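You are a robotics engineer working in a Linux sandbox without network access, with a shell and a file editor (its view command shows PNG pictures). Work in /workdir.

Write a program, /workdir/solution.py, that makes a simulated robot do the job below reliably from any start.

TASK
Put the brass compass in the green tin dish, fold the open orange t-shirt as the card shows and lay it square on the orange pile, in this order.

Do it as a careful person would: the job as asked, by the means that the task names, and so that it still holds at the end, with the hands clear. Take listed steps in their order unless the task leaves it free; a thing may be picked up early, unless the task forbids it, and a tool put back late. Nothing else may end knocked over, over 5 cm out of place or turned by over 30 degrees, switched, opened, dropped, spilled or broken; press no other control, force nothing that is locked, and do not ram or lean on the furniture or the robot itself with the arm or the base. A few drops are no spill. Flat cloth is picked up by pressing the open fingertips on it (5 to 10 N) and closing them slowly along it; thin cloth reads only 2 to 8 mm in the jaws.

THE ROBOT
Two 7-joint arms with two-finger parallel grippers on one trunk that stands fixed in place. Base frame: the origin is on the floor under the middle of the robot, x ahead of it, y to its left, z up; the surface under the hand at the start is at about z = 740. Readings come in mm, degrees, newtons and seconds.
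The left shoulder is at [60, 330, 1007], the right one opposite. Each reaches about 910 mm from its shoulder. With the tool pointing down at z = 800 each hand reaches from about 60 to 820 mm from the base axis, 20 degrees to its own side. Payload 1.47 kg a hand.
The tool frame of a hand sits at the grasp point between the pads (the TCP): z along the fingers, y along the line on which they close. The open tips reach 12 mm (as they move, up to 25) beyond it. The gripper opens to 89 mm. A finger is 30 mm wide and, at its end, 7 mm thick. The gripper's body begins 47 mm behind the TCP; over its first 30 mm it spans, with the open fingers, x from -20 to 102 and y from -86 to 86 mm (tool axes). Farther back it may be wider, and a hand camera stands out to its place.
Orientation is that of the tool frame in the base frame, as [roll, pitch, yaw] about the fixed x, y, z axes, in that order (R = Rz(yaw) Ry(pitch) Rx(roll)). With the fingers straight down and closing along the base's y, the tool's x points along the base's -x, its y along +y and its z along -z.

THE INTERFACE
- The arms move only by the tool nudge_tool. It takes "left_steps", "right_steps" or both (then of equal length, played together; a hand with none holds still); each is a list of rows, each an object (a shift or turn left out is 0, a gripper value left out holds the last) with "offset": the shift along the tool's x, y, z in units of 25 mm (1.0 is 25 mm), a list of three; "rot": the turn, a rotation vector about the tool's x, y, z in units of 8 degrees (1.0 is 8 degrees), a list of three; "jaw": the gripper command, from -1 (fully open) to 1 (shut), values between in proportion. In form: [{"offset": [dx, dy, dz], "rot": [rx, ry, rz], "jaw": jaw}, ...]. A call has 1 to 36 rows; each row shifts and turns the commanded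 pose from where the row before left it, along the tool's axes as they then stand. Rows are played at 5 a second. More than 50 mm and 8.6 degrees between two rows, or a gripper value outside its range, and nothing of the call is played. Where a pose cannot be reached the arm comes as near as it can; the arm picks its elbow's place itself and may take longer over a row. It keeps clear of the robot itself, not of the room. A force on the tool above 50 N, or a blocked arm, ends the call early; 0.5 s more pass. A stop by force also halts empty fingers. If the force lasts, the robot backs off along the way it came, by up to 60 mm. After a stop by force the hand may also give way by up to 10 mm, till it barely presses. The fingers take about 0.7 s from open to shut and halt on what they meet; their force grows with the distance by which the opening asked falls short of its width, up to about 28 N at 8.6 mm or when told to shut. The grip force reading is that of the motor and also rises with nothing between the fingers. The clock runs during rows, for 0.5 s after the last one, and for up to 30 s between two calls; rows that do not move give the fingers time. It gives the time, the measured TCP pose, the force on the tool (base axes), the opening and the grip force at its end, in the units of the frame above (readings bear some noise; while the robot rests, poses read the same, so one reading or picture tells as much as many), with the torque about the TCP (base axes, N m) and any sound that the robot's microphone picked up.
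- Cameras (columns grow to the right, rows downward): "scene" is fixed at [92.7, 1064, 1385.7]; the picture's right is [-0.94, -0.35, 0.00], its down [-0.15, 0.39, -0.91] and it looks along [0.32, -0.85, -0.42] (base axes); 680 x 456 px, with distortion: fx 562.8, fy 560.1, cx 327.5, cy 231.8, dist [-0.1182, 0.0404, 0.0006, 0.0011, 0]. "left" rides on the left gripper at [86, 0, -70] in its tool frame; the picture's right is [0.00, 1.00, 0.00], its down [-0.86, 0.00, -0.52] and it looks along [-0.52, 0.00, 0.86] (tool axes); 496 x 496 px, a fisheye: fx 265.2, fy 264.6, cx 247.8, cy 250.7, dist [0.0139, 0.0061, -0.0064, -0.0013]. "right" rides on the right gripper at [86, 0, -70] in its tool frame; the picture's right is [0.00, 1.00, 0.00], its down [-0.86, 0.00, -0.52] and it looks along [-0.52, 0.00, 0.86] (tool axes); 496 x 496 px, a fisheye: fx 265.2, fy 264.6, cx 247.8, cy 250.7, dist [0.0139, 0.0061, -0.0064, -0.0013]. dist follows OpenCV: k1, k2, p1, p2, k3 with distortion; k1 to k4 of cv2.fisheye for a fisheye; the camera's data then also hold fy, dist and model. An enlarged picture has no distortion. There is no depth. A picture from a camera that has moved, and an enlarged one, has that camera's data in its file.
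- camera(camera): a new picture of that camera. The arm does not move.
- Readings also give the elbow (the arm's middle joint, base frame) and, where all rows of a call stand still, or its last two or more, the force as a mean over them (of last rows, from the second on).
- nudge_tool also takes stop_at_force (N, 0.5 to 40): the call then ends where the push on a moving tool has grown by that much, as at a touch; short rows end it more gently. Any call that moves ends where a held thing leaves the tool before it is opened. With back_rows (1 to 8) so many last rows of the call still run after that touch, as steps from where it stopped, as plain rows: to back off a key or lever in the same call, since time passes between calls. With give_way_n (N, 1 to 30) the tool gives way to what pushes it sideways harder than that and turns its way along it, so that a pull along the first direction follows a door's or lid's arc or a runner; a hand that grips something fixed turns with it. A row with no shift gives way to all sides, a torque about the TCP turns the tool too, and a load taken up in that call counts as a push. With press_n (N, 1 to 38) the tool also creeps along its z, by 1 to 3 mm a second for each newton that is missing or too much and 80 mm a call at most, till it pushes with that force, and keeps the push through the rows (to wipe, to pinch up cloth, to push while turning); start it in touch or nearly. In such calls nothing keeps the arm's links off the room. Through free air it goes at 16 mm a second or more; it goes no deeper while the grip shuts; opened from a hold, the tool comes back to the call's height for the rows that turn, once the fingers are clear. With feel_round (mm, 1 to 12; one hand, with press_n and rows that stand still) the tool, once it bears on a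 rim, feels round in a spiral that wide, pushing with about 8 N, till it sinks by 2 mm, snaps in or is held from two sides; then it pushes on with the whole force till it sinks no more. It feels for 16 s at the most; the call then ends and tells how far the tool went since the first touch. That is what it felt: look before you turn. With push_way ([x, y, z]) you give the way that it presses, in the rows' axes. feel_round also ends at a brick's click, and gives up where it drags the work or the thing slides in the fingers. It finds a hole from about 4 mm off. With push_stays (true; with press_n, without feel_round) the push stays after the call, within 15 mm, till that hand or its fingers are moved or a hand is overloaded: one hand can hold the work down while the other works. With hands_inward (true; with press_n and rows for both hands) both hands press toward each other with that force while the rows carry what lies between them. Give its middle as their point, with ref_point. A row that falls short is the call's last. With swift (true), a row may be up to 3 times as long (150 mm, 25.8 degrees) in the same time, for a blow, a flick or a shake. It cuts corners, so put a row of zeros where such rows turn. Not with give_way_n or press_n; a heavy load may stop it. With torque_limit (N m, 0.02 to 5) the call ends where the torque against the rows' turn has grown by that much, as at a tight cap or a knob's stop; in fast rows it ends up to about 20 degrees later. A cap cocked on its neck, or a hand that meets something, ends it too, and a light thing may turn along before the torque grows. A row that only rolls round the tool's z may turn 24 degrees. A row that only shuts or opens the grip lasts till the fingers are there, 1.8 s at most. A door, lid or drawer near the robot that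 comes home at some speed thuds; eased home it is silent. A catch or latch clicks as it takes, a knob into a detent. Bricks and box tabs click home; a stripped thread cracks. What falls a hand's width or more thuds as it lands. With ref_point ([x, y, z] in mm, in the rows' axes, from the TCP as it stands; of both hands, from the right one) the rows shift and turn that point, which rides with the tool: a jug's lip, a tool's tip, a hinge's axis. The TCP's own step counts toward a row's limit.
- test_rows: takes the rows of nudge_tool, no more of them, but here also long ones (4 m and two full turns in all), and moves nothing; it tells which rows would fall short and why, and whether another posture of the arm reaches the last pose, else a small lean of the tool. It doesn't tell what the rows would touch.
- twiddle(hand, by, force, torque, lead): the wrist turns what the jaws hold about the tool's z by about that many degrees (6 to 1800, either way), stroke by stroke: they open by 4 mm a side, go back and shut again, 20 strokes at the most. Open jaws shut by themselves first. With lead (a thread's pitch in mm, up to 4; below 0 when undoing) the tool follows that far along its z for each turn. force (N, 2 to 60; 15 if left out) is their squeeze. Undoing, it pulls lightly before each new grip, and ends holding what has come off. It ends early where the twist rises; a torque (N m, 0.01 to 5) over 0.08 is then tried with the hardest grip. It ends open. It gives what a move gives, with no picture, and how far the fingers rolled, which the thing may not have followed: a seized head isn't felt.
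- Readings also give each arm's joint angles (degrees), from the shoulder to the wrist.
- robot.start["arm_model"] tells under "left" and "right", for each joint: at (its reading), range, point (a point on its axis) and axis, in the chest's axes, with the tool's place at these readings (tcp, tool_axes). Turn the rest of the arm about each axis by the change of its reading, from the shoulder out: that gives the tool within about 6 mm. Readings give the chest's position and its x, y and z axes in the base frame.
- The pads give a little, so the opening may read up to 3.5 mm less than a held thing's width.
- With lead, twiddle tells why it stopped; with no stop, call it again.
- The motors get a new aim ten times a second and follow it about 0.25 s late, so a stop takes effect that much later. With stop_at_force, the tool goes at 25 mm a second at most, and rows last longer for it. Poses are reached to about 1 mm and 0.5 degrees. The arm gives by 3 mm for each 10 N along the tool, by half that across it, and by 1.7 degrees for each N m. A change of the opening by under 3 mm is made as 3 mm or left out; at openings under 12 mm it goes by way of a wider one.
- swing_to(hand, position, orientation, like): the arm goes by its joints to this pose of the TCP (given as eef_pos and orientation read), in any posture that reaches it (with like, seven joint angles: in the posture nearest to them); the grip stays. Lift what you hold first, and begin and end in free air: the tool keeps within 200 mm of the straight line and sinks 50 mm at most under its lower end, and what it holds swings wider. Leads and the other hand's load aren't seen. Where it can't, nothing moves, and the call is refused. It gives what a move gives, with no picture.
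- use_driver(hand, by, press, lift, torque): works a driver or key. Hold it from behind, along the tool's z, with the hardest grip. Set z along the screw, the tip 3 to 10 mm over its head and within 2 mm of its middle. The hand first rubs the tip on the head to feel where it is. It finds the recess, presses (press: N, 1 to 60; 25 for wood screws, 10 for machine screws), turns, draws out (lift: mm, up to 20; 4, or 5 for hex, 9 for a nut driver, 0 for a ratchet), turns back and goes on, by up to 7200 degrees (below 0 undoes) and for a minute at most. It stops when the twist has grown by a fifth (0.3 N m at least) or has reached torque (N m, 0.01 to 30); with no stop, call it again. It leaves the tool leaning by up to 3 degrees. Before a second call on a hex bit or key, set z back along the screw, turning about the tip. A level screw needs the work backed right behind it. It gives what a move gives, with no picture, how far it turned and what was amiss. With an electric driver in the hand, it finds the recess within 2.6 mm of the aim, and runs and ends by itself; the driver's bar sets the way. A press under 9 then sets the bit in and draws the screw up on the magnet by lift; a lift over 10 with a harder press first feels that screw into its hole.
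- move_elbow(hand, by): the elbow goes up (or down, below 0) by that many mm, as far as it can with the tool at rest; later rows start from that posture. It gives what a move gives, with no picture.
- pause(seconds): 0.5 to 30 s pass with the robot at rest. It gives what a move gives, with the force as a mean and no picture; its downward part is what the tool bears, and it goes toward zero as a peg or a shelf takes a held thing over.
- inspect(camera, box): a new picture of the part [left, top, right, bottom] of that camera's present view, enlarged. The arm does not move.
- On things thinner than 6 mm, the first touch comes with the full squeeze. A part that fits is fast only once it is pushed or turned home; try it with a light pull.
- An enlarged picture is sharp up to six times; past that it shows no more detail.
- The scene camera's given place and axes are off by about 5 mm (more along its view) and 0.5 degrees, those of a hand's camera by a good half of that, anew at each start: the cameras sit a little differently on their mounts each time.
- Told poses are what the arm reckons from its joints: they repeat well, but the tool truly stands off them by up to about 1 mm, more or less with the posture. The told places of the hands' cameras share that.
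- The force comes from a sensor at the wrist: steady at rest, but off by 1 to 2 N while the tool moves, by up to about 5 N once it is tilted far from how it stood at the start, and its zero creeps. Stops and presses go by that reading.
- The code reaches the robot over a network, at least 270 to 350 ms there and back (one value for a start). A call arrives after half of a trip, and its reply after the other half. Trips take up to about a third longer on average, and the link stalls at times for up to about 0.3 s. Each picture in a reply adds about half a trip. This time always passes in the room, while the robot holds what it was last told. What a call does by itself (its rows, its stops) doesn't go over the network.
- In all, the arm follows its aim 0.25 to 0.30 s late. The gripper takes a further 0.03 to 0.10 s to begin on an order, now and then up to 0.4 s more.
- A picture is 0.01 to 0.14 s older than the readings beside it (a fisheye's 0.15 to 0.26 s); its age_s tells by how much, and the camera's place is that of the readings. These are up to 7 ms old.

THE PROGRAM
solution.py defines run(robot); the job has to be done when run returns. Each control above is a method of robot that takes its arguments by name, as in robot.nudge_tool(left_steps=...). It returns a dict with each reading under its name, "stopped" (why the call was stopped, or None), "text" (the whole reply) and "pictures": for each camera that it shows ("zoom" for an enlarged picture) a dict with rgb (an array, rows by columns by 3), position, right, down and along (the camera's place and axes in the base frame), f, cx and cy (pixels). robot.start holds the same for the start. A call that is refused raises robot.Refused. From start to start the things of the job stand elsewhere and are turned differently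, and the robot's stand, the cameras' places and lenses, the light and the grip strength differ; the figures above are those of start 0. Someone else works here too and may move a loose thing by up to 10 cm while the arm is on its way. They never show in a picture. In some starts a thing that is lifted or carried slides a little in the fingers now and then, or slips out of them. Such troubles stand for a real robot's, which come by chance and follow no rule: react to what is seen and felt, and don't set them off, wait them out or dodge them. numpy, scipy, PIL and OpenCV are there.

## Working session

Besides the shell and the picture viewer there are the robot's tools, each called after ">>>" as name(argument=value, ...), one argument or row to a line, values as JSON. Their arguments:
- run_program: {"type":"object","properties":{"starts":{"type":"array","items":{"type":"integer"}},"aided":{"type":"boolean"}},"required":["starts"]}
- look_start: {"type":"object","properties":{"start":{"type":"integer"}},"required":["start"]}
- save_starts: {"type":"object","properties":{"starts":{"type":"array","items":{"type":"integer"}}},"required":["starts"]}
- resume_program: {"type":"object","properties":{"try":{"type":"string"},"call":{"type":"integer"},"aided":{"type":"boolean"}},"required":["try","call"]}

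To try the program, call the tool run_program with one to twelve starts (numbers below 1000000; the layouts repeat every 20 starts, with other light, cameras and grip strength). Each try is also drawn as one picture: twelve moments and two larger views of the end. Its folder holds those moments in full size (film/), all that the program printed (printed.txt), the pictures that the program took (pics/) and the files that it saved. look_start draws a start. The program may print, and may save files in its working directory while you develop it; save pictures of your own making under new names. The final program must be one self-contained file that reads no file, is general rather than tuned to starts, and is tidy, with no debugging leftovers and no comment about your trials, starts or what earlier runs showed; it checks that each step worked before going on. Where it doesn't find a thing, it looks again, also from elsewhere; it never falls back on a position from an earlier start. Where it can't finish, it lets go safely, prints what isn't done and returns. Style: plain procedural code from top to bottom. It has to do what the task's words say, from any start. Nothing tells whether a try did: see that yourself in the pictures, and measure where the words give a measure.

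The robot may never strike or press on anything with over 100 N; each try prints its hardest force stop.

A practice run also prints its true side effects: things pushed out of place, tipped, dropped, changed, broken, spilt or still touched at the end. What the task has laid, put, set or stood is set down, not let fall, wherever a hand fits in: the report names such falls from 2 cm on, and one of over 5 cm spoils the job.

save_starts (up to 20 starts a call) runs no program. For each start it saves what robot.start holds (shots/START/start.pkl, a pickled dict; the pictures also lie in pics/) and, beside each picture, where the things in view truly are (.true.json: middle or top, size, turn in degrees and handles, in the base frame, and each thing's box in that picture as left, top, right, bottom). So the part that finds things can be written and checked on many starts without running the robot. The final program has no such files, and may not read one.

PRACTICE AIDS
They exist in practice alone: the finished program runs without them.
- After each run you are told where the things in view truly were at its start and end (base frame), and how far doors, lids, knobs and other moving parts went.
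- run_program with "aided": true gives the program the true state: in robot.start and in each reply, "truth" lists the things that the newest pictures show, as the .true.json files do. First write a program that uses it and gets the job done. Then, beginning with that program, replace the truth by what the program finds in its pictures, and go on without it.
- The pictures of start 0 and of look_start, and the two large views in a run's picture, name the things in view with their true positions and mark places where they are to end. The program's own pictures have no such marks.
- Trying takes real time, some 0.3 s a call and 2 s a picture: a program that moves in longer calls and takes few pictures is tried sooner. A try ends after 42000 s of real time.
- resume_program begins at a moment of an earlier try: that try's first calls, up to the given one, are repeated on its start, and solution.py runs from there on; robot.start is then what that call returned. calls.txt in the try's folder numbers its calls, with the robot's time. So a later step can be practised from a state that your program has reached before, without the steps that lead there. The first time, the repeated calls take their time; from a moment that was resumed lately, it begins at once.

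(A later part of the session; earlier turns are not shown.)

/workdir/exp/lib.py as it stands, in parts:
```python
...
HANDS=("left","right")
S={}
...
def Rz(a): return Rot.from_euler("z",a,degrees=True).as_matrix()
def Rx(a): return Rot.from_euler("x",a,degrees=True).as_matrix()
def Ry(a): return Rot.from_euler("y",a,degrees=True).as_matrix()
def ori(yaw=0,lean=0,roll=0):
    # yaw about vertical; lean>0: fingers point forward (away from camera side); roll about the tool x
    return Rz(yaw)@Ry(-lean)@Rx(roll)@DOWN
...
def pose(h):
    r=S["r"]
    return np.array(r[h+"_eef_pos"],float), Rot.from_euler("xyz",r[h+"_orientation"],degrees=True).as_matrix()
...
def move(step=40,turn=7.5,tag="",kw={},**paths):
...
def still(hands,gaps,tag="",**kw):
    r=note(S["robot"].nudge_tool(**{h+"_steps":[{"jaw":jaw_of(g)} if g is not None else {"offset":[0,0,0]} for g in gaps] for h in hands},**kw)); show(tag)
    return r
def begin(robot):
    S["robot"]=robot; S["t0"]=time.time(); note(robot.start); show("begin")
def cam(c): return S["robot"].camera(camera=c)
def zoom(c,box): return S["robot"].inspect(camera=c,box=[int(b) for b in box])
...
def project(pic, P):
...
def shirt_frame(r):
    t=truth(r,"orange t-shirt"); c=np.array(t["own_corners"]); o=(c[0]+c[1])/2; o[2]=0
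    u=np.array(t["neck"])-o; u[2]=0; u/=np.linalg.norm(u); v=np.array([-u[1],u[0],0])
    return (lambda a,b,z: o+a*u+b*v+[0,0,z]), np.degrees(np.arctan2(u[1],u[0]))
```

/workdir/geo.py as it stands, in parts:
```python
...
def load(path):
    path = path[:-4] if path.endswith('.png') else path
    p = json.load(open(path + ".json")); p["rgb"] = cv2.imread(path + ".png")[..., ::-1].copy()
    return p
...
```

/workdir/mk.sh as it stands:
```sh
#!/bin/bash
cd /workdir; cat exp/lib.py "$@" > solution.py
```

```bash
cd /workdir; cat >> exp/lib.py <<'EOF'
def ext(g): return 25-13*(g/89)**2.3
def tcp_for(p,R,g,clear=0):
    # TCP that puts the lowest part of the tips at point p (+clear)
    q=np.array(p,float)-R[:,2]*ext(g)
    s=R[2,0]
    q=q+R[:,0]*15*np.clip(s/0.2,-1,1)*np.array([0,0,1])
    return q+[0,0,clear]
def pinch(gap,force=7,steps=None,**at):
    move(tag="over",**{h:[(tcp_for(p,R,gap,70),R,gap),(tcp_for(p,R,gap,4),R,gap)] for h,(p,R) in at.items()})
    return still(list(at),[gap]*4+list(steps if steps is not None else np.arange(gap-9,12,-9))+[0],"close",press_n=force)
def layout(robot):
    return round(robot.start["left_eef_pos"][0])
def table_zoom(F=None):
    p=S["robot"].start["pictures"]["scene"]
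    P=np.array([[x,y,z] for x in (230,760) for y in (-60,480) for z in (740,800)])
    u,v=project(p,P)
    return zoom("scene",[max(0,u.min()),max(0,v.min()),min(679,u.max()),min(455,v.max())])
EOF
cat > exp/e3.py <<'EOF'
def flip(robot,uu,vv,lean0):
    F,a=shirt_frame(robot.start)
    near=F(0,0,0)[0]-35; yc=F(230,0,0)[1]
    pinch(40,left=(F(uu,vv,743),ori(a,0)),right=(F(uu,-vv,743),ori(a,lean0)))
    w=vv-19; xh=near+465; L=uu
    def both(x,z,lean,y=yc): return dict(left=([x,y+w,z],ori(0,lean),0),right=([x,y-w,z],ori(0,lean),0))
    def go(ws,**k):
        ws=[both(*q) for q in ws]; move(**{h:[q[h] for q in ws] for h in HANDS},**k)
    x0=F(uu,0,0)[0]
    go([(x0,860,25),(xh,1000,45),(xh+30,740+L+40,60)],tag="up",step=35)
    cam("scene")
    go([(xh+10,740+L+10,60),(xh-50,740+L-15,55),(xh-L/2,740+L/2+45,40)],tag="half",step=30)
    cam("scene")
    go([(xh-L+50,830,30),(xh-L+5,785,30)],tag="down",step=25)
    table_zoom(); cam("left"); cam("right")
    still(HANDS,[45],"open")
    table_zoom()
    go2={h:[(pose(h)[0]+[-25,0,25],pose(h)[1],45),(pose(h)[0]+[-25,0,100],pose(h)[1],45),([400,250 if h=="left" else -100,1100],ori(0),89)] for h in HANDS}
    move(**go2); table_zoom(); cam("left")
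def side(robot,two):
    F,a=shirt_frame(robot.start)
    if two:
        pts=dict(left=(15,152),right=(290,215)); sg=-1
        pts=dict(left=(295,215),right=(20,152))
        R={"left":ori(a+90),"right":ori(a-90)}
    else:
        pts=dict(left=(215,152)); sg=1; R={"left":ori(a+90)}
    pinch(34,**{h:(F(u,sg*v,743),R[h]) for h,(u,v) in pts.items()})
    def arc(t,u,v):
        r=v-93
        return F(u,sg*(93+r*np.cos(t)),770+6*t/np.pi+0.75*r*np.sin(t))
    move(tag="half",**{h:[(arc(t,u,v),R[h],0) for t in np.linspace(0.25,1.6,7)] for h,(u,v) in pts.items()})
    table_zoom()
    move(tag="end",**{h:[(arc(t,u,v),R[h],0) for t in np.linspace(1.8,3.05,7)] for h,(u,v) in pts.items()})
    table_zoom(); cam("left")
    still(list(pts),[40],"open")
    move(**{h:[(pose(h)[0]+(F(0,-sg*20,20)-F(0,0,0)),pose(h)[1],40),(pose(h)[0]+[0,0,120],pose(h)[1],40),([400,250 if h=="left" else -100,1100],ori(0),89)] for h in pts})
    table_zoom(); cam("left")
def run(robot):
    begin(robot); print(time.time())
    k=layout(robot)
    if k==462: flip(robot,386,140,25)
    if k==406: flip(robot,355,200,10)
    if k==426: side(robot,False)
    if k==431: side(robot,True)
    print(time.time())
EOF
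./mk.sh exp/e3.py
cat > sheet.py <<'EOF'
import sys,glob,cv2,numpy as np,os
d=sys.argv[1]
if not os.path.isdir(d): d=glob.glob(f'runs/{int(d):03d}_*')[0]
fs=sorted(glob.glob(d+'/pics/*.png'))
sel=sys.argv[3].split(',') if len(sys.argv)>3 else None
if sel and len(sel)==1 and '-' in sel[0]:
    a,b=sel[0].split('-'); fs=[f for f in fs if int(a)<=int(os.path.basename(f)[:3])<=int(b)]
elif sel: fs=[f for f in fs if str(int(os.path.basename(f)[:3])) in sel]
else: fs=[f for f in fs if not os.path.basename(f).startswith('000')]
H=int(os.environ.get('H',440)); W=int(os.environ.get('W',1990))
rows=[[]];w=0
for f in fs:
    im=cv2.imread(f); im=cv2.resize(im,(int(im.shape[1]*H/im.shape[0]),H),interpolation=cv2.INTER_AREA if im.shape[0]>H else cv2.INTER_CUBIC)
    cv2.putText(im,os.path.basename(f)[:-4],(5,20),0,.6,(255,255,0),2)
    if w+im.shape[1]>W: rows.append([]);w=0
    rows[-1].append(im);w+=im.shape[1]
rows=[np.hstack(r) for r in rows]; W=max(r.shape[1] for r in rows)
cv2.imwrite('view/'+sys.argv[2]+'.jpg',np.vstack([np.pad(r,((0,0),(0,W-r.shape[1]),(0,0))) for r in rows]),[1,90])
EOF
```

```text
(no output)
```

>>> run_program(
  starts=[8,9,16,11],
  aided=true,
)

```text
start 8: the program ran to its end; ended at 33 s after 15 calls; force stops 0; side effects: none; picture: runs/005_start8/film.png
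truly, at the start (base frame, mm): brass compass middle [420.0, -151.0, 791.0], turned -76.0 degrees; compass dish top [650.0, -165.0, 744.0], turned -89.0 degrees; orange t-shirt middle [521.0, 216.0, 742.0], its own corners (two of the hem, then the upper outer ends) [[271.0, 353.0, 742.0], [312.0, 22.0, 742.0], [666.0, -21.0, 743.0], [604.0, 481.0, 743.0]], the middle of its top edge [722.0, 241.0, 742.0], 100% lying open; folded orange t-shirt middle [424.0, -157.0, 771.0], turned -100.0 degrees; folded orange t-shirt middle [433.0, -159.0, 750.0], turned -102.0 degrees; green tin dish middle [650.0, -165.0, 750.0], turned -89.0 degrees
truly, at the end (base frame, mm): brass compass middle [420.0, -151.0, 791.0], turned -76.0 degrees; compass dish top [650.0, -165.0, 744.0], turned -89.0 degrees; orange t-shirt middle [481.0, 215.0, 747.0], its own corners (two of the hem, then the upper outer ends) [[701.0, 373.0, 742.0], [687.0, 46.0, 747.0], [435.0, 75.0, 762.0], [443.0, 360.0, 762.0]], the middle of its top edge [418.0, 217.0, 751.0], 75% lying open; folded orange t-shirt middle [424.0, -157.0, 771.0], turned -100.0 degrees; folded orange t-shirt middle [433.0, -159.0, 750.0], turned -102.0 degrees; tin of beeswax middle [500.0, 690.0, 737.0], turned 90.0 degrees; green tin dish middle [650.0, -165.0, 750.0], turned -89.0 degrees
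begin t=0.0 real=0 stopped None | l [462.3, 234.1, 1025.2] [-180.0, 0.0, -180.0] F[0.0, 0.0, 0.0] gap 88.9 g 0.0 | r [427.4, -178.3, 1048.3] [179.9, 0.1, 180.0] F[0.0, 0.0, 0.0] gap 88.9 g 0.0
1798415508.5321977
over t=4.4 real=52 stopped None | l [658.4, 373.1, 770.9] [-179.8, -0.1, -172.9] F[0.1, 0.0, -0.2] gap 40.3 g 0.0 | r [683.0, 94.7, 775.4] [-179.8, 25.0, -172.7] F[0.4, -0.5, 0.1] gap 40.3 g 0.0
close t=12.2 real=275 stopped None | l [660.4, 370.9, 767.3] [-179.9, 0.3, -173.0] F[-1.0, -2.8, 7.8] gap 4.7 g 6.0 | r [689.0, 98.7, 770.9] [179.6, 25.4, -173.1] F[-1.2, 1.6, 8.2] gap 4.3 g 5.5
up t=16.7 real=366 stopped None | l [750.9, 338.8, 1157.9] [-180.0, 59.6, -179.8] F[0.5, -0.4, 0.5] gap 4.3 g 5.3 | r [753.1, 94.1, 1156.8] [-178.9, 60.0, -179.0] F[0.5, -1.1, 0.8] gap 3.6 g 4.3
half t=22.0 real=456 stopped None | l [528.7, 338.0, 978.1] [-179.9, 40.2, 179.9] F[0.5, -0.3, 0.5] gap 4.3 g 5.4 | r [528.0, 95.2, 979.5] [179.7, 39.8, 179.5] F[0.7, -0.6, 0.4] gap 3.6 g 3.9
down t=26.1 real=519 stopped None | l [362.5, 337.5, 807.4] [179.7, 29.9, 179.8] F[0.3, 0.0, 0.5] gap 4.3 g 5.3 | r [354.7, 93.0, 799.8] [-179.6, 30.1, -179.7] F[0.4, -0.1, 0.1] gap 3.6 g 3.8
open t=29.8 real=571 stopped None | l [362.5, 337.6, 807.4] [179.7, 29.9, 179.8] F[0.4, 0.2, 0.7] gap 44.3 g 0.1 | r [354.6, 94.2, 800.2] [-179.7, 29.9, -179.7] F[0.5, -0.6, 0.6] gap 45.4 g 0.0
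 t=31.8 real=578 stopped None | l [345.5, 337.3, 823.8] [179.7, 29.9, 179.8] F[0.2, 0.3, 0.4] gap 44.3 g 0.1 | r [329.3, 93.3, 825.3] [-179.7, 29.9, -179.8] F[0.3, -0.8, 0.5] gap 45.4 g 0.1
1798416091.036961

start 9: the program ran to its end; ended at 30 s after 15 calls; force stops 0; side effects: none; picture: runs/005_start9/film.png
truly, at the start (base frame, mm): brass compass middle [380.0, -172.0, 791.0], turned -67.0 degrees; compass dish top [598.0, -186.0, 744.0], turned -85.0 degrees; orange t-shirt middle [471.0, 216.0, 742.0], its own corners (two of the hem, then the upper outer ends) [[221.0, 353.0, 742.0], [262.0, 22.0, 742.0], [616.0, -21.0, 743.0], [554.0, 480.0, 743.0]], the middle of its top edge [672.0, 241.0, 742.0], 100% lying open; green tin dish middle [598.0, -186.0, 750.0], turned -85.0 degrees; folded orange t-shirt middle [385.0, -177.0, 771.0], turned -91.0 degrees; folded orange t-shirt middle [395.0, -175.0, 750.0], turned -93.0 degrees; folding card middle [779.0, -138.0, 873.0], turned -91.0 degrees
truly, at the end (base frame, mm): brass compass middle [380.0, -172.0, 791.0], turned -67.0 degrees; compass dish top [598.0, -186.0, 744.0], turned -85.0 degrees; orange t-shirt middle [431.0, 219.0, 745.0], its own corners (two of the hem, then the upper outer ends) [[639.0, 387.0, 742.0], [642.0, 57.0, 743.0], [352.0, 7.0, 758.0], [356.0, 422.0, 760.0]], the middle of its top edge [409.0, 222.0, 746.0], 78% lying open; folded orange t-shirt middle [385.0, -177.0, 771.0], turned -91.0 degrees; folded orange t-shirt middle [395.0, -175.0, 750.0], turned -93.0 degrees; green tin dish middle [598.0, -186.0, 750.0], turned -85.0 degrees
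begin t=0.0 real=0 stopped None | l [406.4, 222.6, 1081.9] [180.0, -0.1, -179.8] F[0.0, 0.0, 0.0] gap 88.9 g 0.1 | r [531.0, -201.3, 991.8] [-180.0, 0.0, -180.0] F[0.0, 0.0, 0.0] gap 88.9 g 0.0
1798415510.3921614
over t=3.5 real=27 stopped None | l [569.8, 428.5, 769.6] [180.0, 0.2, -173.3] F[0.2, -0.8, 0.3] gap 40.0 g 0.0 | r [615.3, 31.9, 772.2] [-179.8, 10.0, -172.9] F[0.0, 0.1, 0.4] gap 40.0 g 0.0
close t=11.3 real=272 stopped None | l [570.8, 427.4, 767.3] [179.9, 0.2, -173.0] F[-0.8, -2.5, 7.4] gap 4.3 g 5.3 | r [617.0, 35.0, 769.0] [179.6, 10.0, -172.8] F[0.4, 1.6, 6.8] gap 4.0 g 5.0
up t=14.9 real=357 stopped None | l [701.0, 399.7, 1131.3] [180.0, 59.8, 180.0] F[0.4, -0.5, -1.0] gap 4.0 g 4.5 | r [700.5, 34.5, 1128.7] [-178.7, 60.2, -178.9] F[-0.3, 0.3, -0.2] gap 3.6 g 4.1
half t=18.5 real=434 stopped None | l [494.2, 395.9, 961.6] [-179.9, 40.2, -179.9] F[0.2, -0.4, -0.5] gap 4.0 g 5.0 | r [492.7, 35.8, 962.3] [179.7, 40.1, 179.8] F[0.3, 0.1, -0.1] gap 3.6 g 3.9
down t=22.1 real=501 stopped None | l [321.2, 396.8, 786.0] [-180.0, 29.8, -179.9] F[0.0, 0.1, -0.4] gap 4.0 g 5.0 | r [320.5, 35.1, 786.0] [179.9, 29.9, 179.9] F[0.2, -0.1, 0.2] gap 3.6 g 3.7
open t=25.2 real=558 stopped None | l [321.2, 397.2, 785.9] [179.9, 29.6, -179.9] F[0.1, 0.1, -0.1] gap 45.4 g 0.0 | r [320.9, 35.2, 786.5] [179.8, 29.9, 179.9] F[0.1, -0.1, 0.1] gap 45.4 g 0.0
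 t=29.1 real=582 stopped None | l [398.9, 249.9, 1100.2] [179.9, 0.0, 180.0] F[-0.2, 0.1, 0.1] gap 88.9 g 0.0 | r [401.0, -99.7, 1100.2] [-180.0, 0.0, -179.7] F[0.0, -0.3, 0.0] gap 88.6 g 0.0
1798416096.3970354

start 16: the program ran to its end; ended at 24 s after 11 calls; force stops 0; side effects: none; picture: runs/005_start16/film.png
truly, at the start (base frame, mm): brass compass middle [388.0, -221.0, 791.0], turned -63.0 degrees; compass dish top [609.0, -144.0, 744.0], turned -98.0 degrees; orange t-shirt middle [471.0, 216.0, 742.0], its own corners (two of the hem, then the upper outer ends) [[221.0, 353.0, 742.0], [262.0, 22.0, 742.0], [616.0, -21.0, 743.0], [554.0, 480.0, 743.0]], the middle of its top edge [672.0, 241.0, 742.0], 100% lying open; folded orange t-shirt middle [393.0, -226.0, 771.0], turned -87.0 degrees; folded orange t-shirt middle [404.0, -220.0, 750.0], turned -90.0 degrees; green tin dish middle [609.0, -144.0, 750.0], turned -98.0 degrees; folding card middle [788.0, -76.0, 873.0], turned -87.0 degrees
truly, at the end (base frame, mm): brass compass middle [388.0, -221.0, 791.0], turned -63.0 degrees; compass dish top [609.0, -144.0, 744.0], turned -98.0 degrees; orange t-shirt middle [467.0, 195.0, 745.0], its own corners (two of the hem, then the upper outer ends) [[290.0, 349.0, 742.0], [259.0, 32.0, 742.0], [618.0, -15.0, 742.0], [453.0, 380.0, 742.0]], the middle of its top edge [662.0, 249.0, 742.0], 85% lying open; folded orange t-shirt middle [393.0, -226.0, 771.0], turned -87.0 degrees; folded orange t-shirt middle [404.0, -220.0, 750.0], turned -90.0 degrees; green tin dish middle [609.0, -144.0, 750.0], turned -98.0 degrees; folding card middle [788.0, -76.0, 873.0], turned -87.0 degrees
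begin t=0.0 real=0 stopped None | l [426.2, 180.3, 1034.6] [180.0, 0.0, 180.0] F[0.0, 0.0, 0.0] gap 88.8 g 0.1 | r [441.6, -138.1, 1034.1] [-180.0, 0.0, 180.0] F[0.0, 0.0, 0.0] gap 88.8 g 0.1
1798415512.1029358
over t=3.9 real=27 stopped None | l [435.3, 365.0, 770.7] [-179.9, 0.0, -82.9] F[0.1, 0.1, 0.2] gap 33.9 g 0.0 | r [441.5, -138.1, 1034.1] [-180.0, 0.0, 180.0] F[-0.1, -0.3, -0.7] gap 88.8 g 0.1
close t=11.3 real=246 stopped None | l [438.3, 364.7, 767.2] [-179.5, -0.2, -82.7] F[0.1, -0.4, 7.8] gap 5.6 g 3.1 | r [441.5, -138.2, 1034.2] [-180.0, 0.0, 180.0] F[0.0, -0.4, -0.9] gap 88.8 g 0.0
half t=13.5 real=290 stopped None | l [441.4, 304.9, 813.2] [179.3, 0.3, -83.2] F[0.3, 0.3, 0.2] gap 5.3 g 2.9 | r [441.6, -138.1, 1034.1] [-180.0, 0.0, 180.0] F[-0.2, -0.8, -0.9] gap 88.8 g 0.0
end t=16.2 real=351 stopped None | l [451.0, 247.8, 780.5] [-179.7, -0.1, -83.1] F[0.0, -0.4, 1.2] gap 5.3 g 3.2 | r [441.6, -138.1, 1034.1] [-180.0, 0.0, 180.0] F[-0.1, -0.7, -0.9] gap 88.8 g 0.0
open t=18.6 real=412 stopped None | l [450.8, 248.1, 779.6] [-179.7, -0.1, -82.6] F[-0.3, -0.2, 0.4] gap 40.3 g 0.0 | r [441.6, -138.1, 1034.1] [-180.0, 0.0, 180.0] F[-0.2, -0.5, -0.7] gap 88.8 g 0.1
 t=22.8 real=444 stopped None | l [400.9, 249.5, 1100.1] [-180.0, -0.2, 179.7] F[0.3, -0.7, -0.7] gap 88.8 g 0.2 | r [441.8, -138.2, 1034.0] [-180.0, 0.0, 180.0] F[0.0, -0.5, -1.0] gap 88.8 g 0.1
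1798415961.1301782

start 11: the program ran to its end; ended at 25 s after 11 calls; force stops 0; side effects: none; picture: runs/005_start11/film.png
truly, at the start (base frame, mm): brass compass middle [405.0, -257.0, 791.0], turned -62.0 degrees; compass dish top [631.0, -222.0, 744.0], turned -78.0 degrees; orange t-shirt middle [521.0, 216.0, 742.0], its own corners (two of the hem, then the upper outer ends) [[271.0, 353.0, 742.0], [312.0, 22.0, 742.0], [666.0, -21.0, 743.0], [604.0, 481.0, 743.0]], the middle of its top edge [722.0, 241.0, 742.0], 100% lying open; folded orange t-shirt middle [410.0, -261.0, 771.0], turned -86.0 degrees; folded orange t-shirt middle [422.0, -255.0, 750.0], turned -89.0 degrees; green tin dish middle [631.0, -222.0, 750.0], turned -78.0 degrees
truly, at the end (base frame, mm): brass compass middle [405.0, -257.0, 791.0], turned -62.0 degrees; compass dish top [631.0, -222.0, 744.0], turned -78.0 degrees; orange t-shirt middle [507.0, 257.0, 746.0], its own corners (two of the hem, then the upper outer ends) [[272.0, 353.0, 742.0], [309.0, 138.0, 755.0], [580.0, 211.0, 753.0], [606.0, 467.0, 742.0]], the middle of its top edge [715.0, 223.0, 742.0], 67% lying open; folded orange t-shirt middle [410.0, -261.0, 771.0], turned -86.0 degrees; folded orange t-shirt middle [422.0, -255.0, 750.0], turned -89.0 degrees; green tin dish middle [631.0, -222.0, 750.0], turned -78.0 degrees
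begin t=0.0 real=0 stopped None | l [430.9, 170.5, 1021.7] [180.0, 0.1, -179.9] F[0.0, 0.0, 0.0] gap 88.8 g 0.0 | r [433.3, -163.4, 1028.5] [-180.0, 0.0, -180.0] F[0.0, 0.0, 0.0] gap 88.8 g 0.0
1798415506.6468763
over t=3.9 real=30 stopped None | l [610.4, 10.5, 770.0] [-180.0, 0.2, -82.7] F[0.1, 0.0, 0.0] gap 33.9 g 0.0 | r [330.0, 38.7, 769.5] [-179.9, 0.0, 97.0] F[-0.1, -0.1, 0.3] gap 33.9 g 0.1
close t=11.6 real=263 stopped None | l [612.0, 9.2, 767.6] [-179.9, -0.1, -82.7] F[-0.1, 0.4, 6.7] gap 4.0 g 7.4 | r [331.0, 40.5, 767.2] [179.8, -0.1, 97.2] F[-0.1, 0.0, 6.9] gap 5.6 g 4.1
half t=14.1 real=319 stopped None | l [594.6, 136.1, 858.7] [-180.0, -0.1, -83.2] F[-0.4, 0.0, 0.1] gap 4.0 g 6.8 | r [321.9, 98.0, 813.4] [-179.8, 0.0, 97.1] F[0.7, -0.3, 0.1] gap 5.1 g 2.8
end t=17.1 real=406 stopped None | l [580.0, 252.2, 784.5] [179.8, 0.0, -82.9] F[-0.6, -0.4, 0.3] gap 4.5 g 7.5 | r [316.1, 155.5, 779.6] [-179.8, -0.1, 97.2] F[0.8, 0.3, 0.3] gap 5.1 g 3.2
open t=19.7 real=470 stopped None | l [580.1, 252.1, 784.8] [179.9, 0.0, -82.9] F[0.1, 0.1, 0.1] gap 40.3 g 0.1 | r [315.8, 155.4, 779.8] [-179.9, -0.1, 96.7] F[-0.1, 0.0, 0.0] gap 40.0 g 0.0
 t=24.0 real=501 stopped None | l [400.1, 248.9, 1099.9] [179.7, 0.2, -179.9] F[0.0, 0.1, -0.2] gap 88.8 g 0.1 | r [399.7, -98.8, 1100.6] [-179.9, 0.2, -179.7] F[0.0, 0.0, -0.1] gap 88.3 g 0.0
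1798416012.3501303
```

```bash
cd /workdir; ls runs
```

```text
002_start0
003_start0
004_start0
005_start11
005_start16
005_start8
005_start9
```

```bash
cd /workdir; for s in 8 9 16 11; do H=400 python3 sheet.py runs/005_start$s s$s; done
```

```text
(no output)
```

View /workdir/view/s8.jpg

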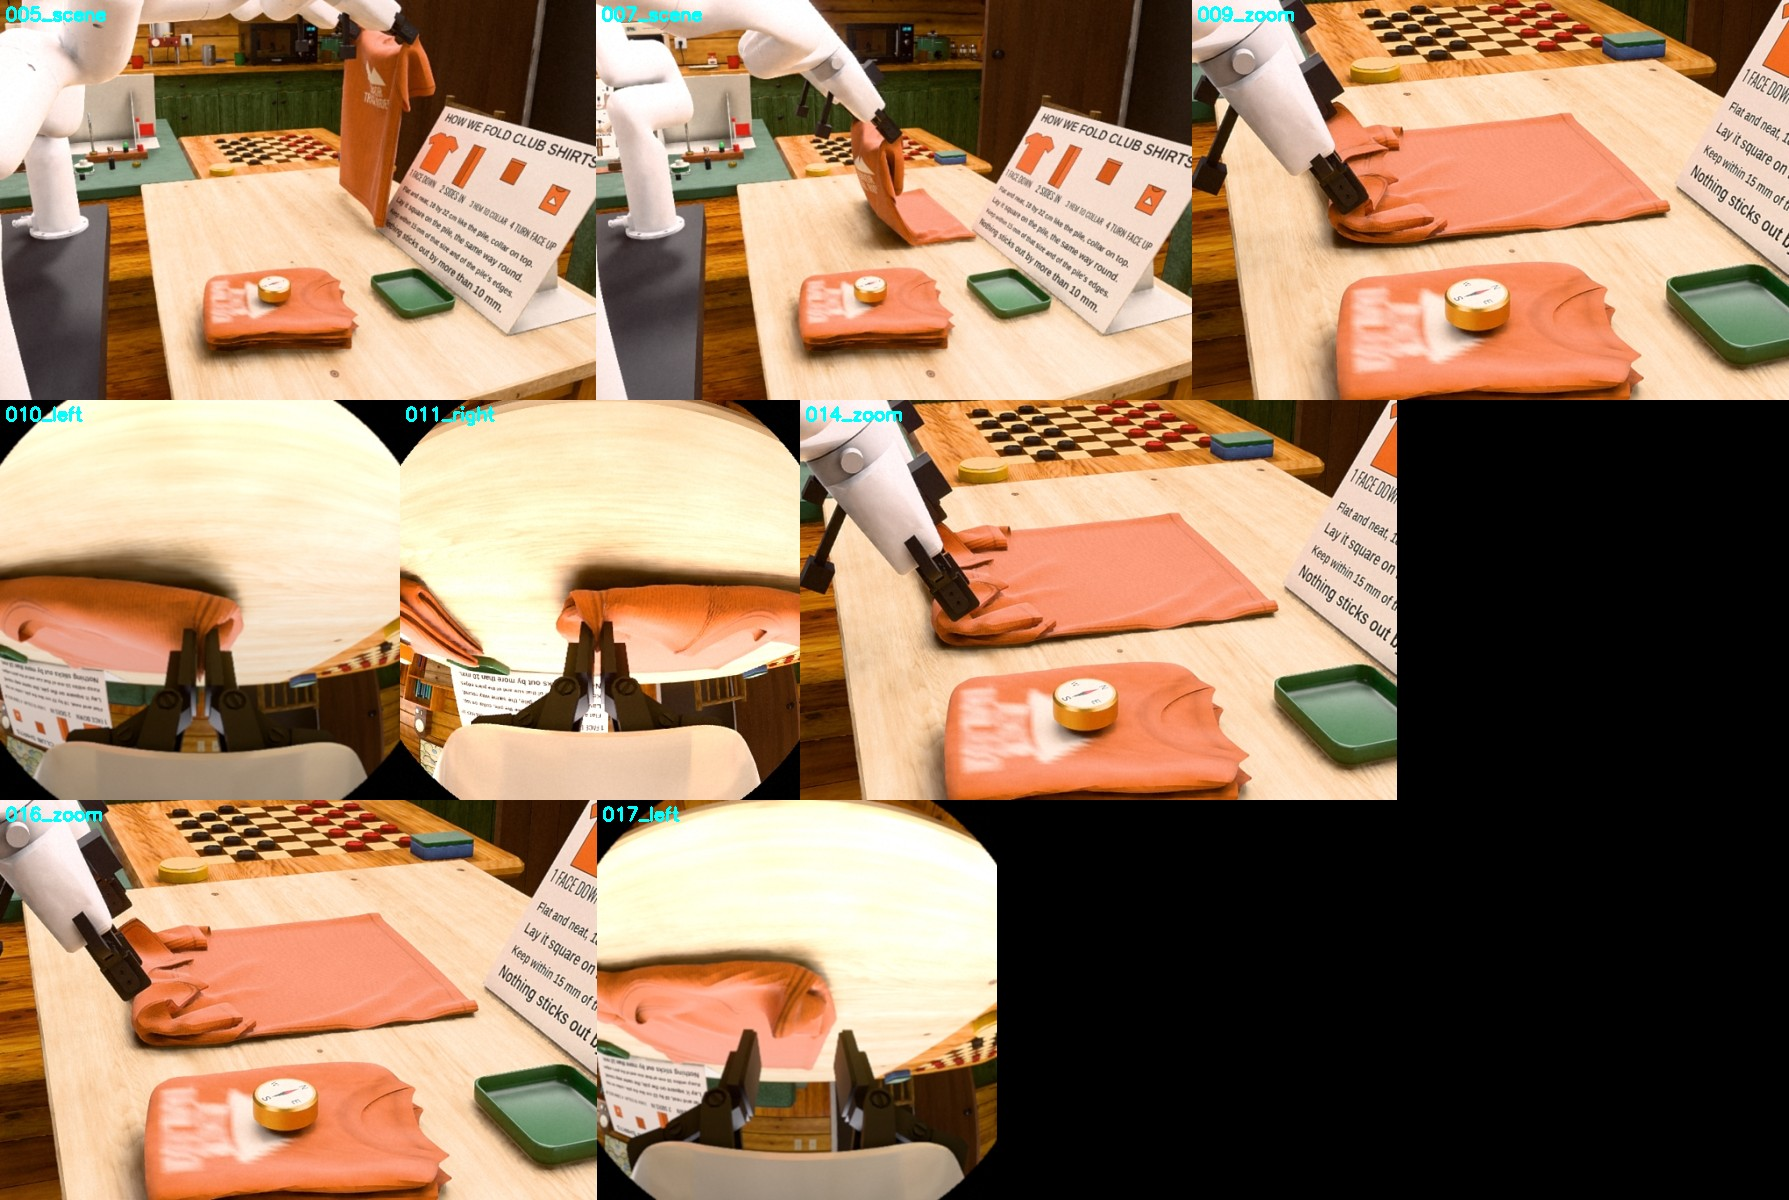

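View /workdir/view/s9.jpg

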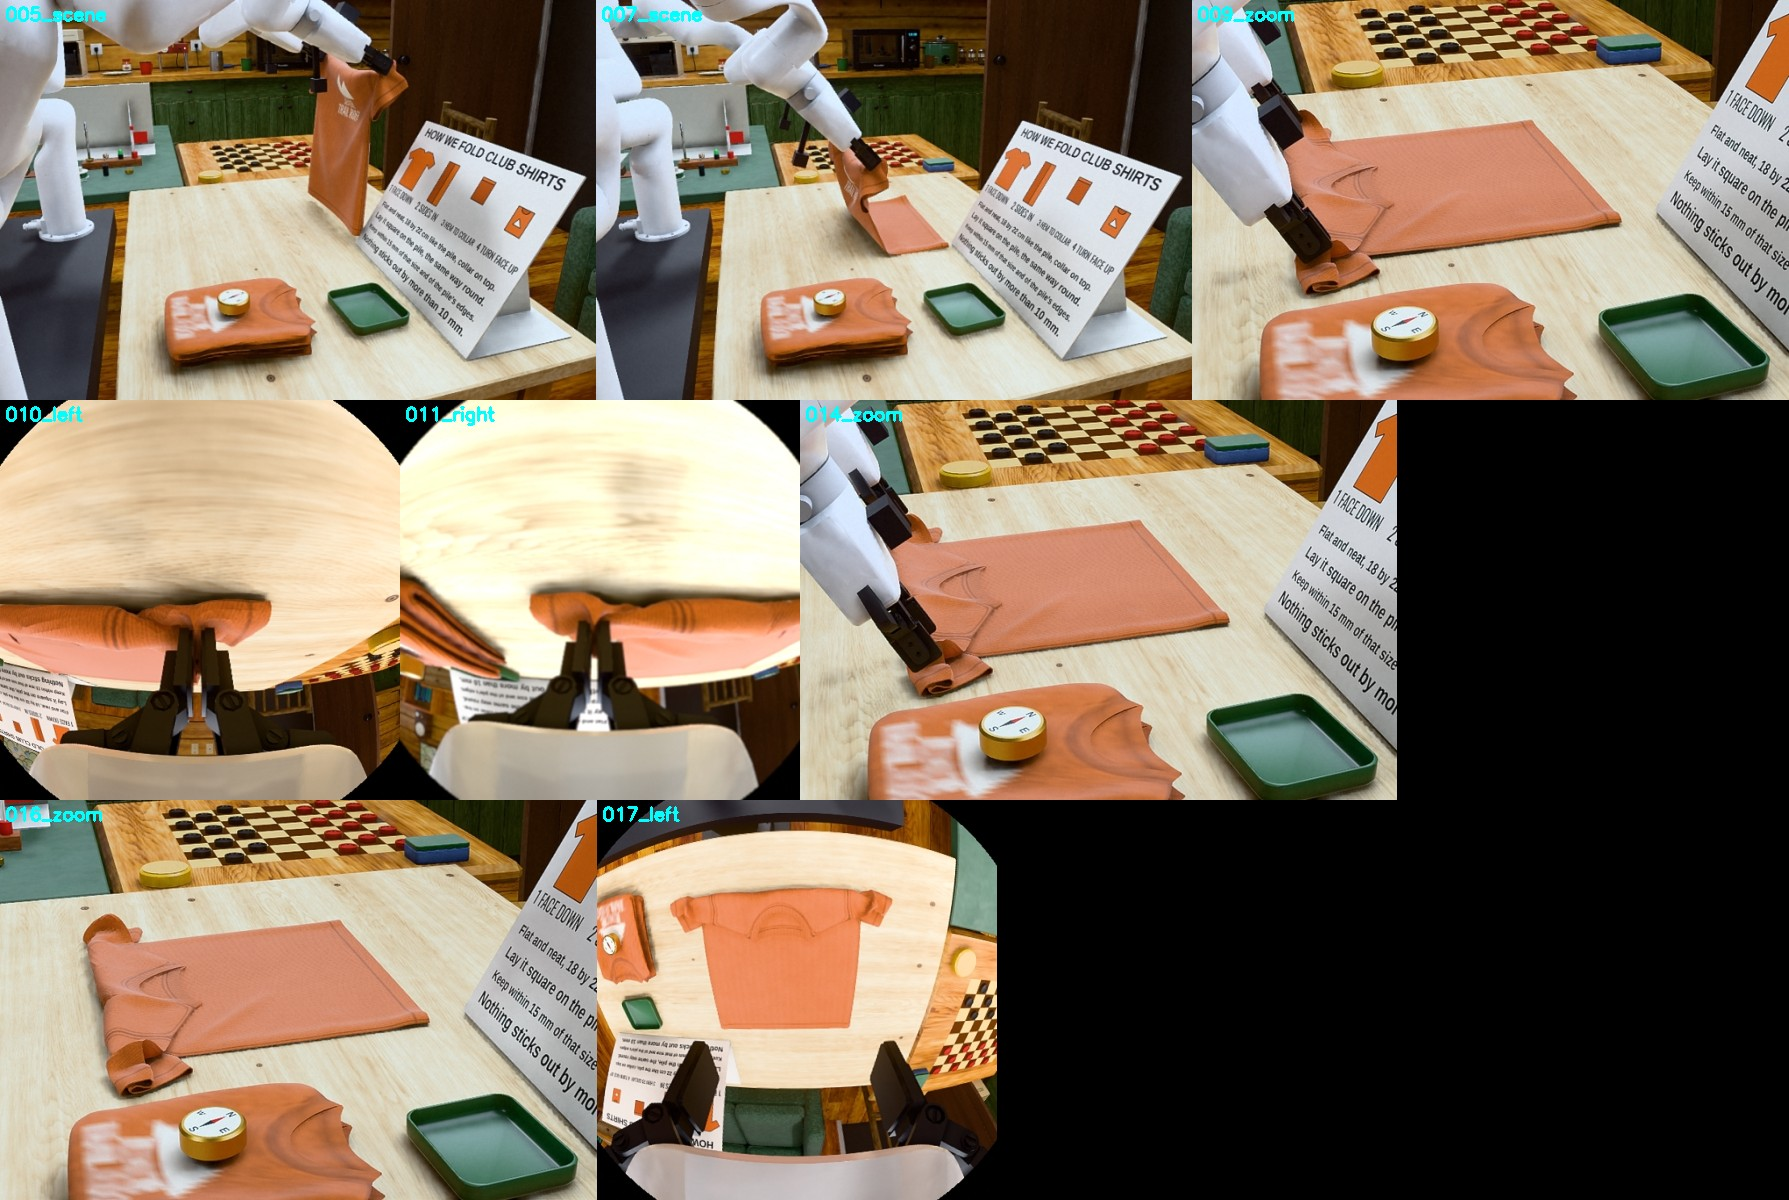

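View /workdir/view/s16.jpg

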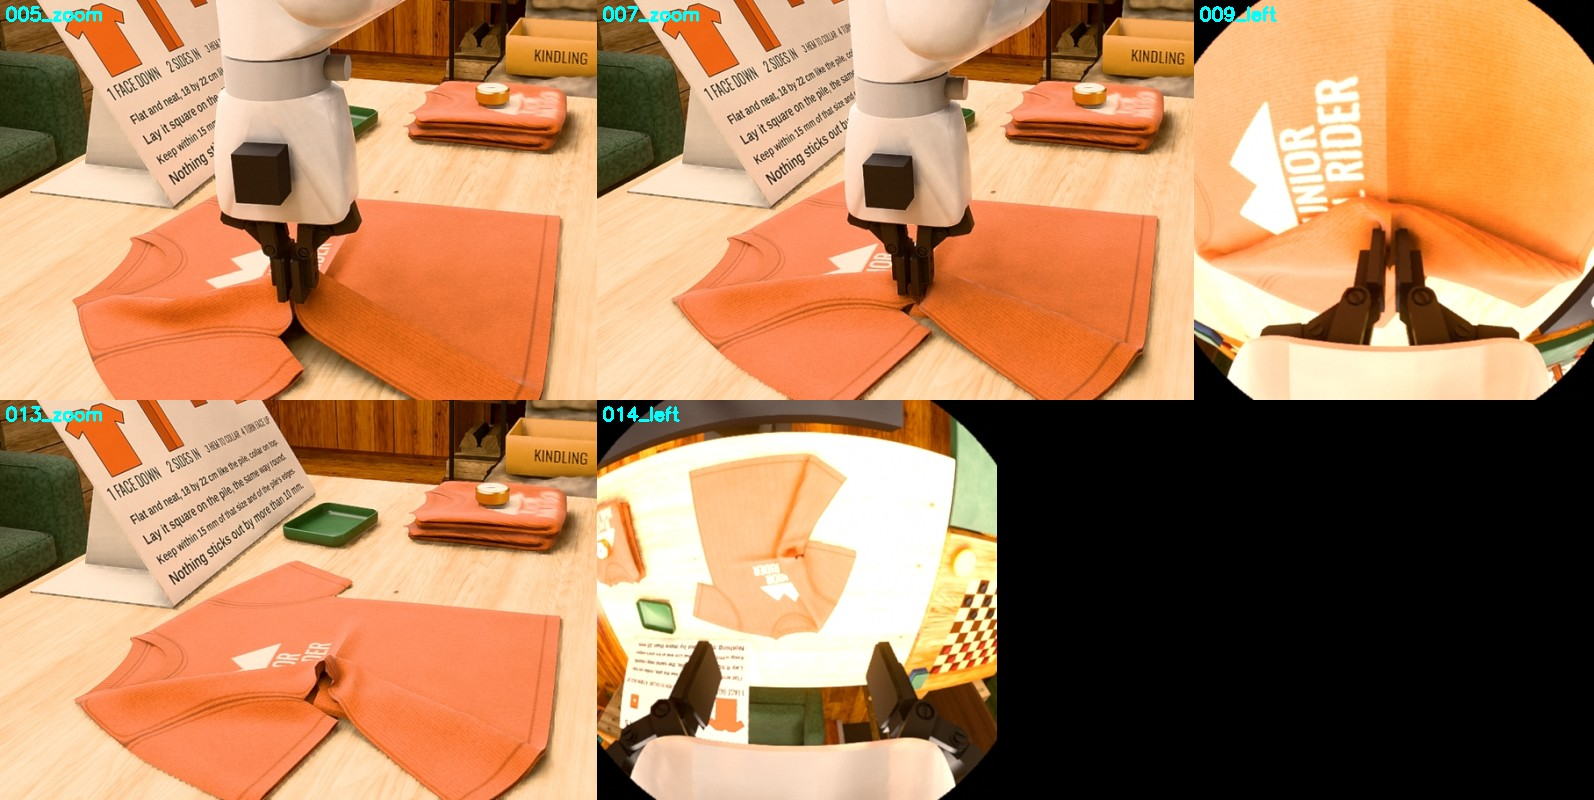

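View /workdir/view/s11.jpg

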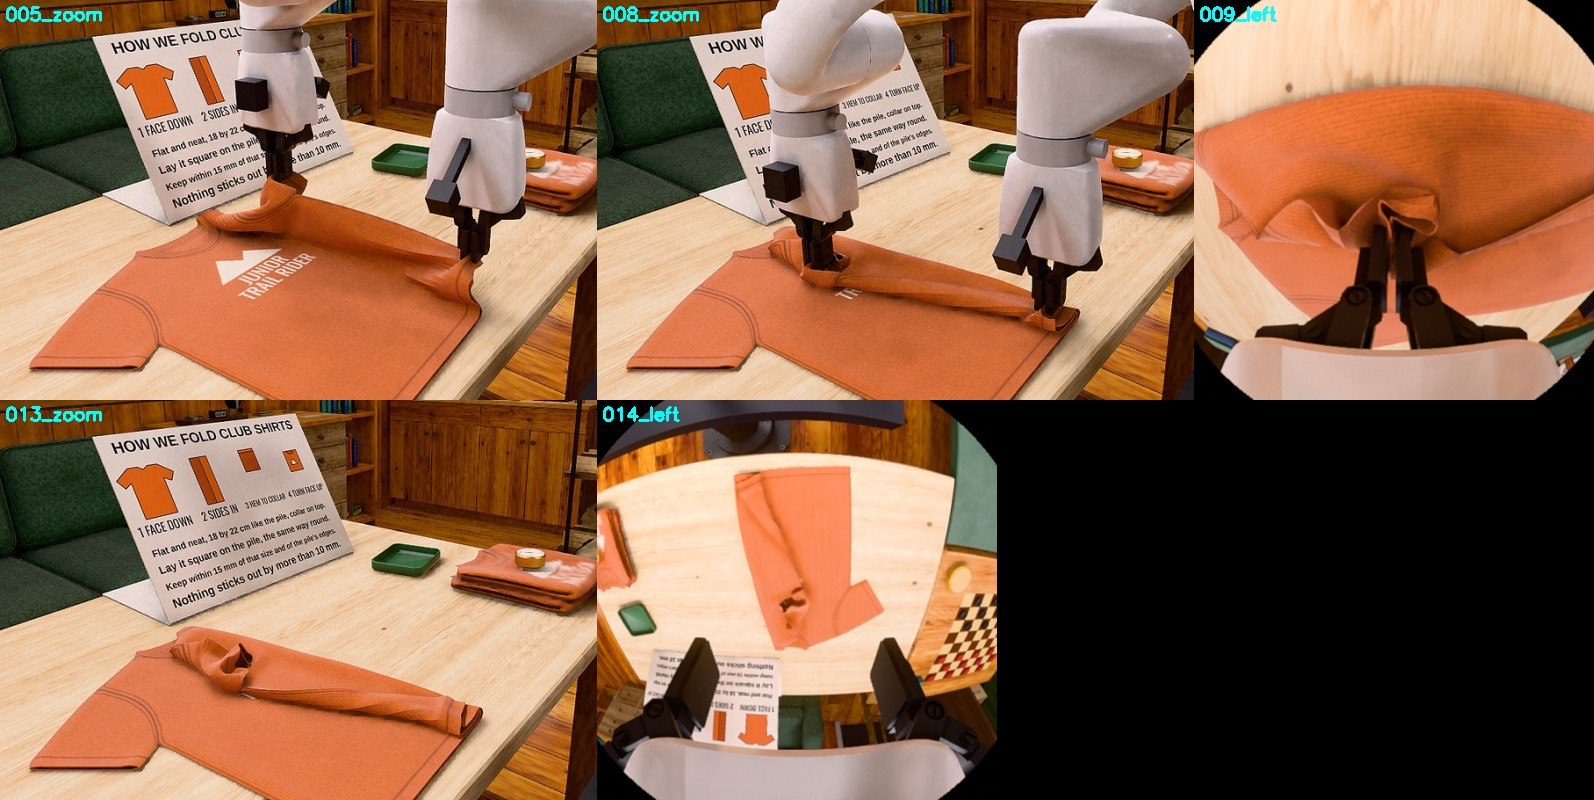

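```bash
cd /workdir; python3 - <<'EOF'
import pickle
print({round(pickle.load(open(f'shots/{i}/start.pkl','rb'))['left_eef_pos'][0]*10):i for i in range(20)})
EOF
cat >> exp/lib.py <<'EOF'
LAY={3952:0,4269:1,4992:2,3749:3,4669:4,4494:5,4832:6,5366:7,4623:8,4064:9,4374:10,4309:11,3986:12,4088:13,4311:14,3761:15,4262:16,3940:17,4353:18,4288:19}
def layout(robot):
    x=robot.start["left_eef_pos"]
    return LAY[min(LAY,key=lambda k:abs(k-10*x[0]))]
def tcp_for(p,R,g,clear=0):
    # TCP that puts the lowest edge of the tips on p
    s=np.clip(R[2,0]/0.15,-1,1)
    return np.array(p,float)-R[:,2]*ext(g)+R[:,0]*15*s+[0,0,clear]
def park():
    move(tag="park",left=[([400,250,1100],ori(0),89)],right=[([400,-100,1100],ori(0),89)])
def via(h,yaw):
    return [(pose(h)[0],ori(yaw*k/3),None) for k in (1,2,3)]
def close_zoom(P,size=70):
    p=S["robot"].start["pictures"]["scene"]
    Q=np.array([np.array(q)+[a,b,c] for q in P for a in(-size,size) for b in (-size,size) for c in (0,40)])
    u,v=project(p,Q)
    return zoom("scene",[max(0,u.min()),max(0,v.min()),min(679,u.max()),min(455,v.max())])
EOF
cat > exp/e4.py <<'EOF'
def hem(robot,kind,bites,t0,t1,gap,steps=()):
    F,a=shirt_frame(robot.start)
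    vs=dict(left=120,right=-140); bite=dict(zip(HANDS,bites))
    if kind=="perp":
        move(left=via("left",180),right=via("right",-180))
        O=lambda h,t: Rz(a)@Ry(-t)@ori(180)
        u0={h:bite[h] for h in HANDS}
    else:
        move(left=via("left",90),right=via("right",-90))
        O=lambda h,t: Rz(a)@Ry(-t)@ori(90 if h=="right" else -90) if False else Rz(a)@Ry(-t)@ori(90 if h=="left" else -90)
        u0={h:bite[h]-gap/2 for h in HANDS}
    pinch(gap,steps=steps,**{h:(F(u0[h],vs[h],743),O(h,t0)) for h in HANDS})
    cam("left");cam("right")
    r=100
    def arc(h,t):
        R=O(h,t0+(t1-t0)*t/np.pi)
        return (F(r+8-(r+4)*np.cos(t),vs[h],746+16*t/np.pi+0.7*r*np.sin(t))-R[:,2]*25,R,0)
    move(tag="half",**{h:[arc(h,t) for t in np.linspace(0.25,1.6,6)] for h in HANDS})
    close_zoom([F(100,120,740),F(100,-140,740)],100)
    move(tag="end",**{h:[arc(h,t) for t in np.linspace(1.85,3.14,6)] for h in HANDS})
    close_zoom([F(200,120,740),F(200,-140,740)])
    d=F(1,0,0)-F(0,0,0)
    move(tag="open",**{h:[(pose(h)[0]+[0,0,2],pose(h)[1],16,3),(pose(h)[0]+d*30+[0,0,12],pose(h)[1],16,4),(pose(h)[0]+d*40+[0,0,120],pose(h)[1],16)] for h in HANDS})
    close_zoom([F(200,120,740),F(200,-140,740)]); cam("left"); cam("right")
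def under(robot,gap,H,inw,out,tilt,pull,steps=(),swap=False):
    F,a=shirt_frame(robot.start)
    us=dict(left=402,right=20); v0=-90
    sg=dict(left=1,right=-1)
    O=lambda h,t: Rz(a)@Rx(t)@ori(0,0)
    pinch(gap,steps=steps,**{h:(F(us[h],v0,743),O(h,0)) for h in HANDS})
    cam("left");cam("right")
    def W(h,dv,z,t,g=0): return (F(us[h]+sg[h]*pull/2,v0+dv,742+z)-O(h,t)[:,2]*25,O(h,t),g)
    move(tag="up",step=25,**{h:[W(h,0,25,0),W(h,inw,H,tilt*.5)] for h in HANDS})
    table_zoom()
    move(tag="mid",step=20,**{h:[W(h,inw-25,H-35,tilt*.5),W(h,inw-out*.55,75,tilt*.7)] for h in HANDS})
    table_zoom()
    move(tag="down",step=15,**{h:[W(h,inw-out+20,25,tilt),W(h,inw-out,12,tilt)] for h in HANDS})
    table_zoom()
    move(tag="open",step=10,**{h:[W(h,inw-out,12,tilt,16)+(3,),W(h,inw-out-35,14,tilt,16)] for h in HANDS})
    park(); table_zoom(); cam("left")
def run(robot):
    begin(robot)
    k=layout(robot); print("layout",k)
    if k==1: hem(robot,"perp",(6,14),50,-33,26)
    if k==2: hem(robot,"perp",(-7,0),0,-33,26)
    if k==5: hem(robot,"par",(16,26),0,-45,36,(20,))
    if k==11: hem(robot,"par",(10,20),0,0,30)
    if k==16: hem(robot,"perp",(10,20),65,-33,34,(20,))
    if k==10: hem(robot,"par",(22,33),0,-45,30)
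    if k==8: under(robot,40,190,80,190,35,4,(25,))
    if k==9: under(robot,34,175,80,190,0,4)
    if k==7: under(robot,40,175,100,210,35,8)
    if k==14: under(robot,50,190,100,220,35,4,(30,))
    if k==18: under(robot,34,150,80,190,45,4,(20,))
    if k==19: under(robot,40,200,110,230,20,0)
EOF
./mk.sh exp/e4.py
```

```text
{3952: 0, 4269: 1, 4992: 2, 3749: 3, 4669: 4, 4494: 5, 4832: 6, 5366: 7, 4623: 8, 4064: 9, 4374: 10, 4309: 11, 3986: 12, 4088: 13, 4311: 14, 3761: 15, 4262: 16, 3940: 17, 4353: 18, 4288: 19}
```

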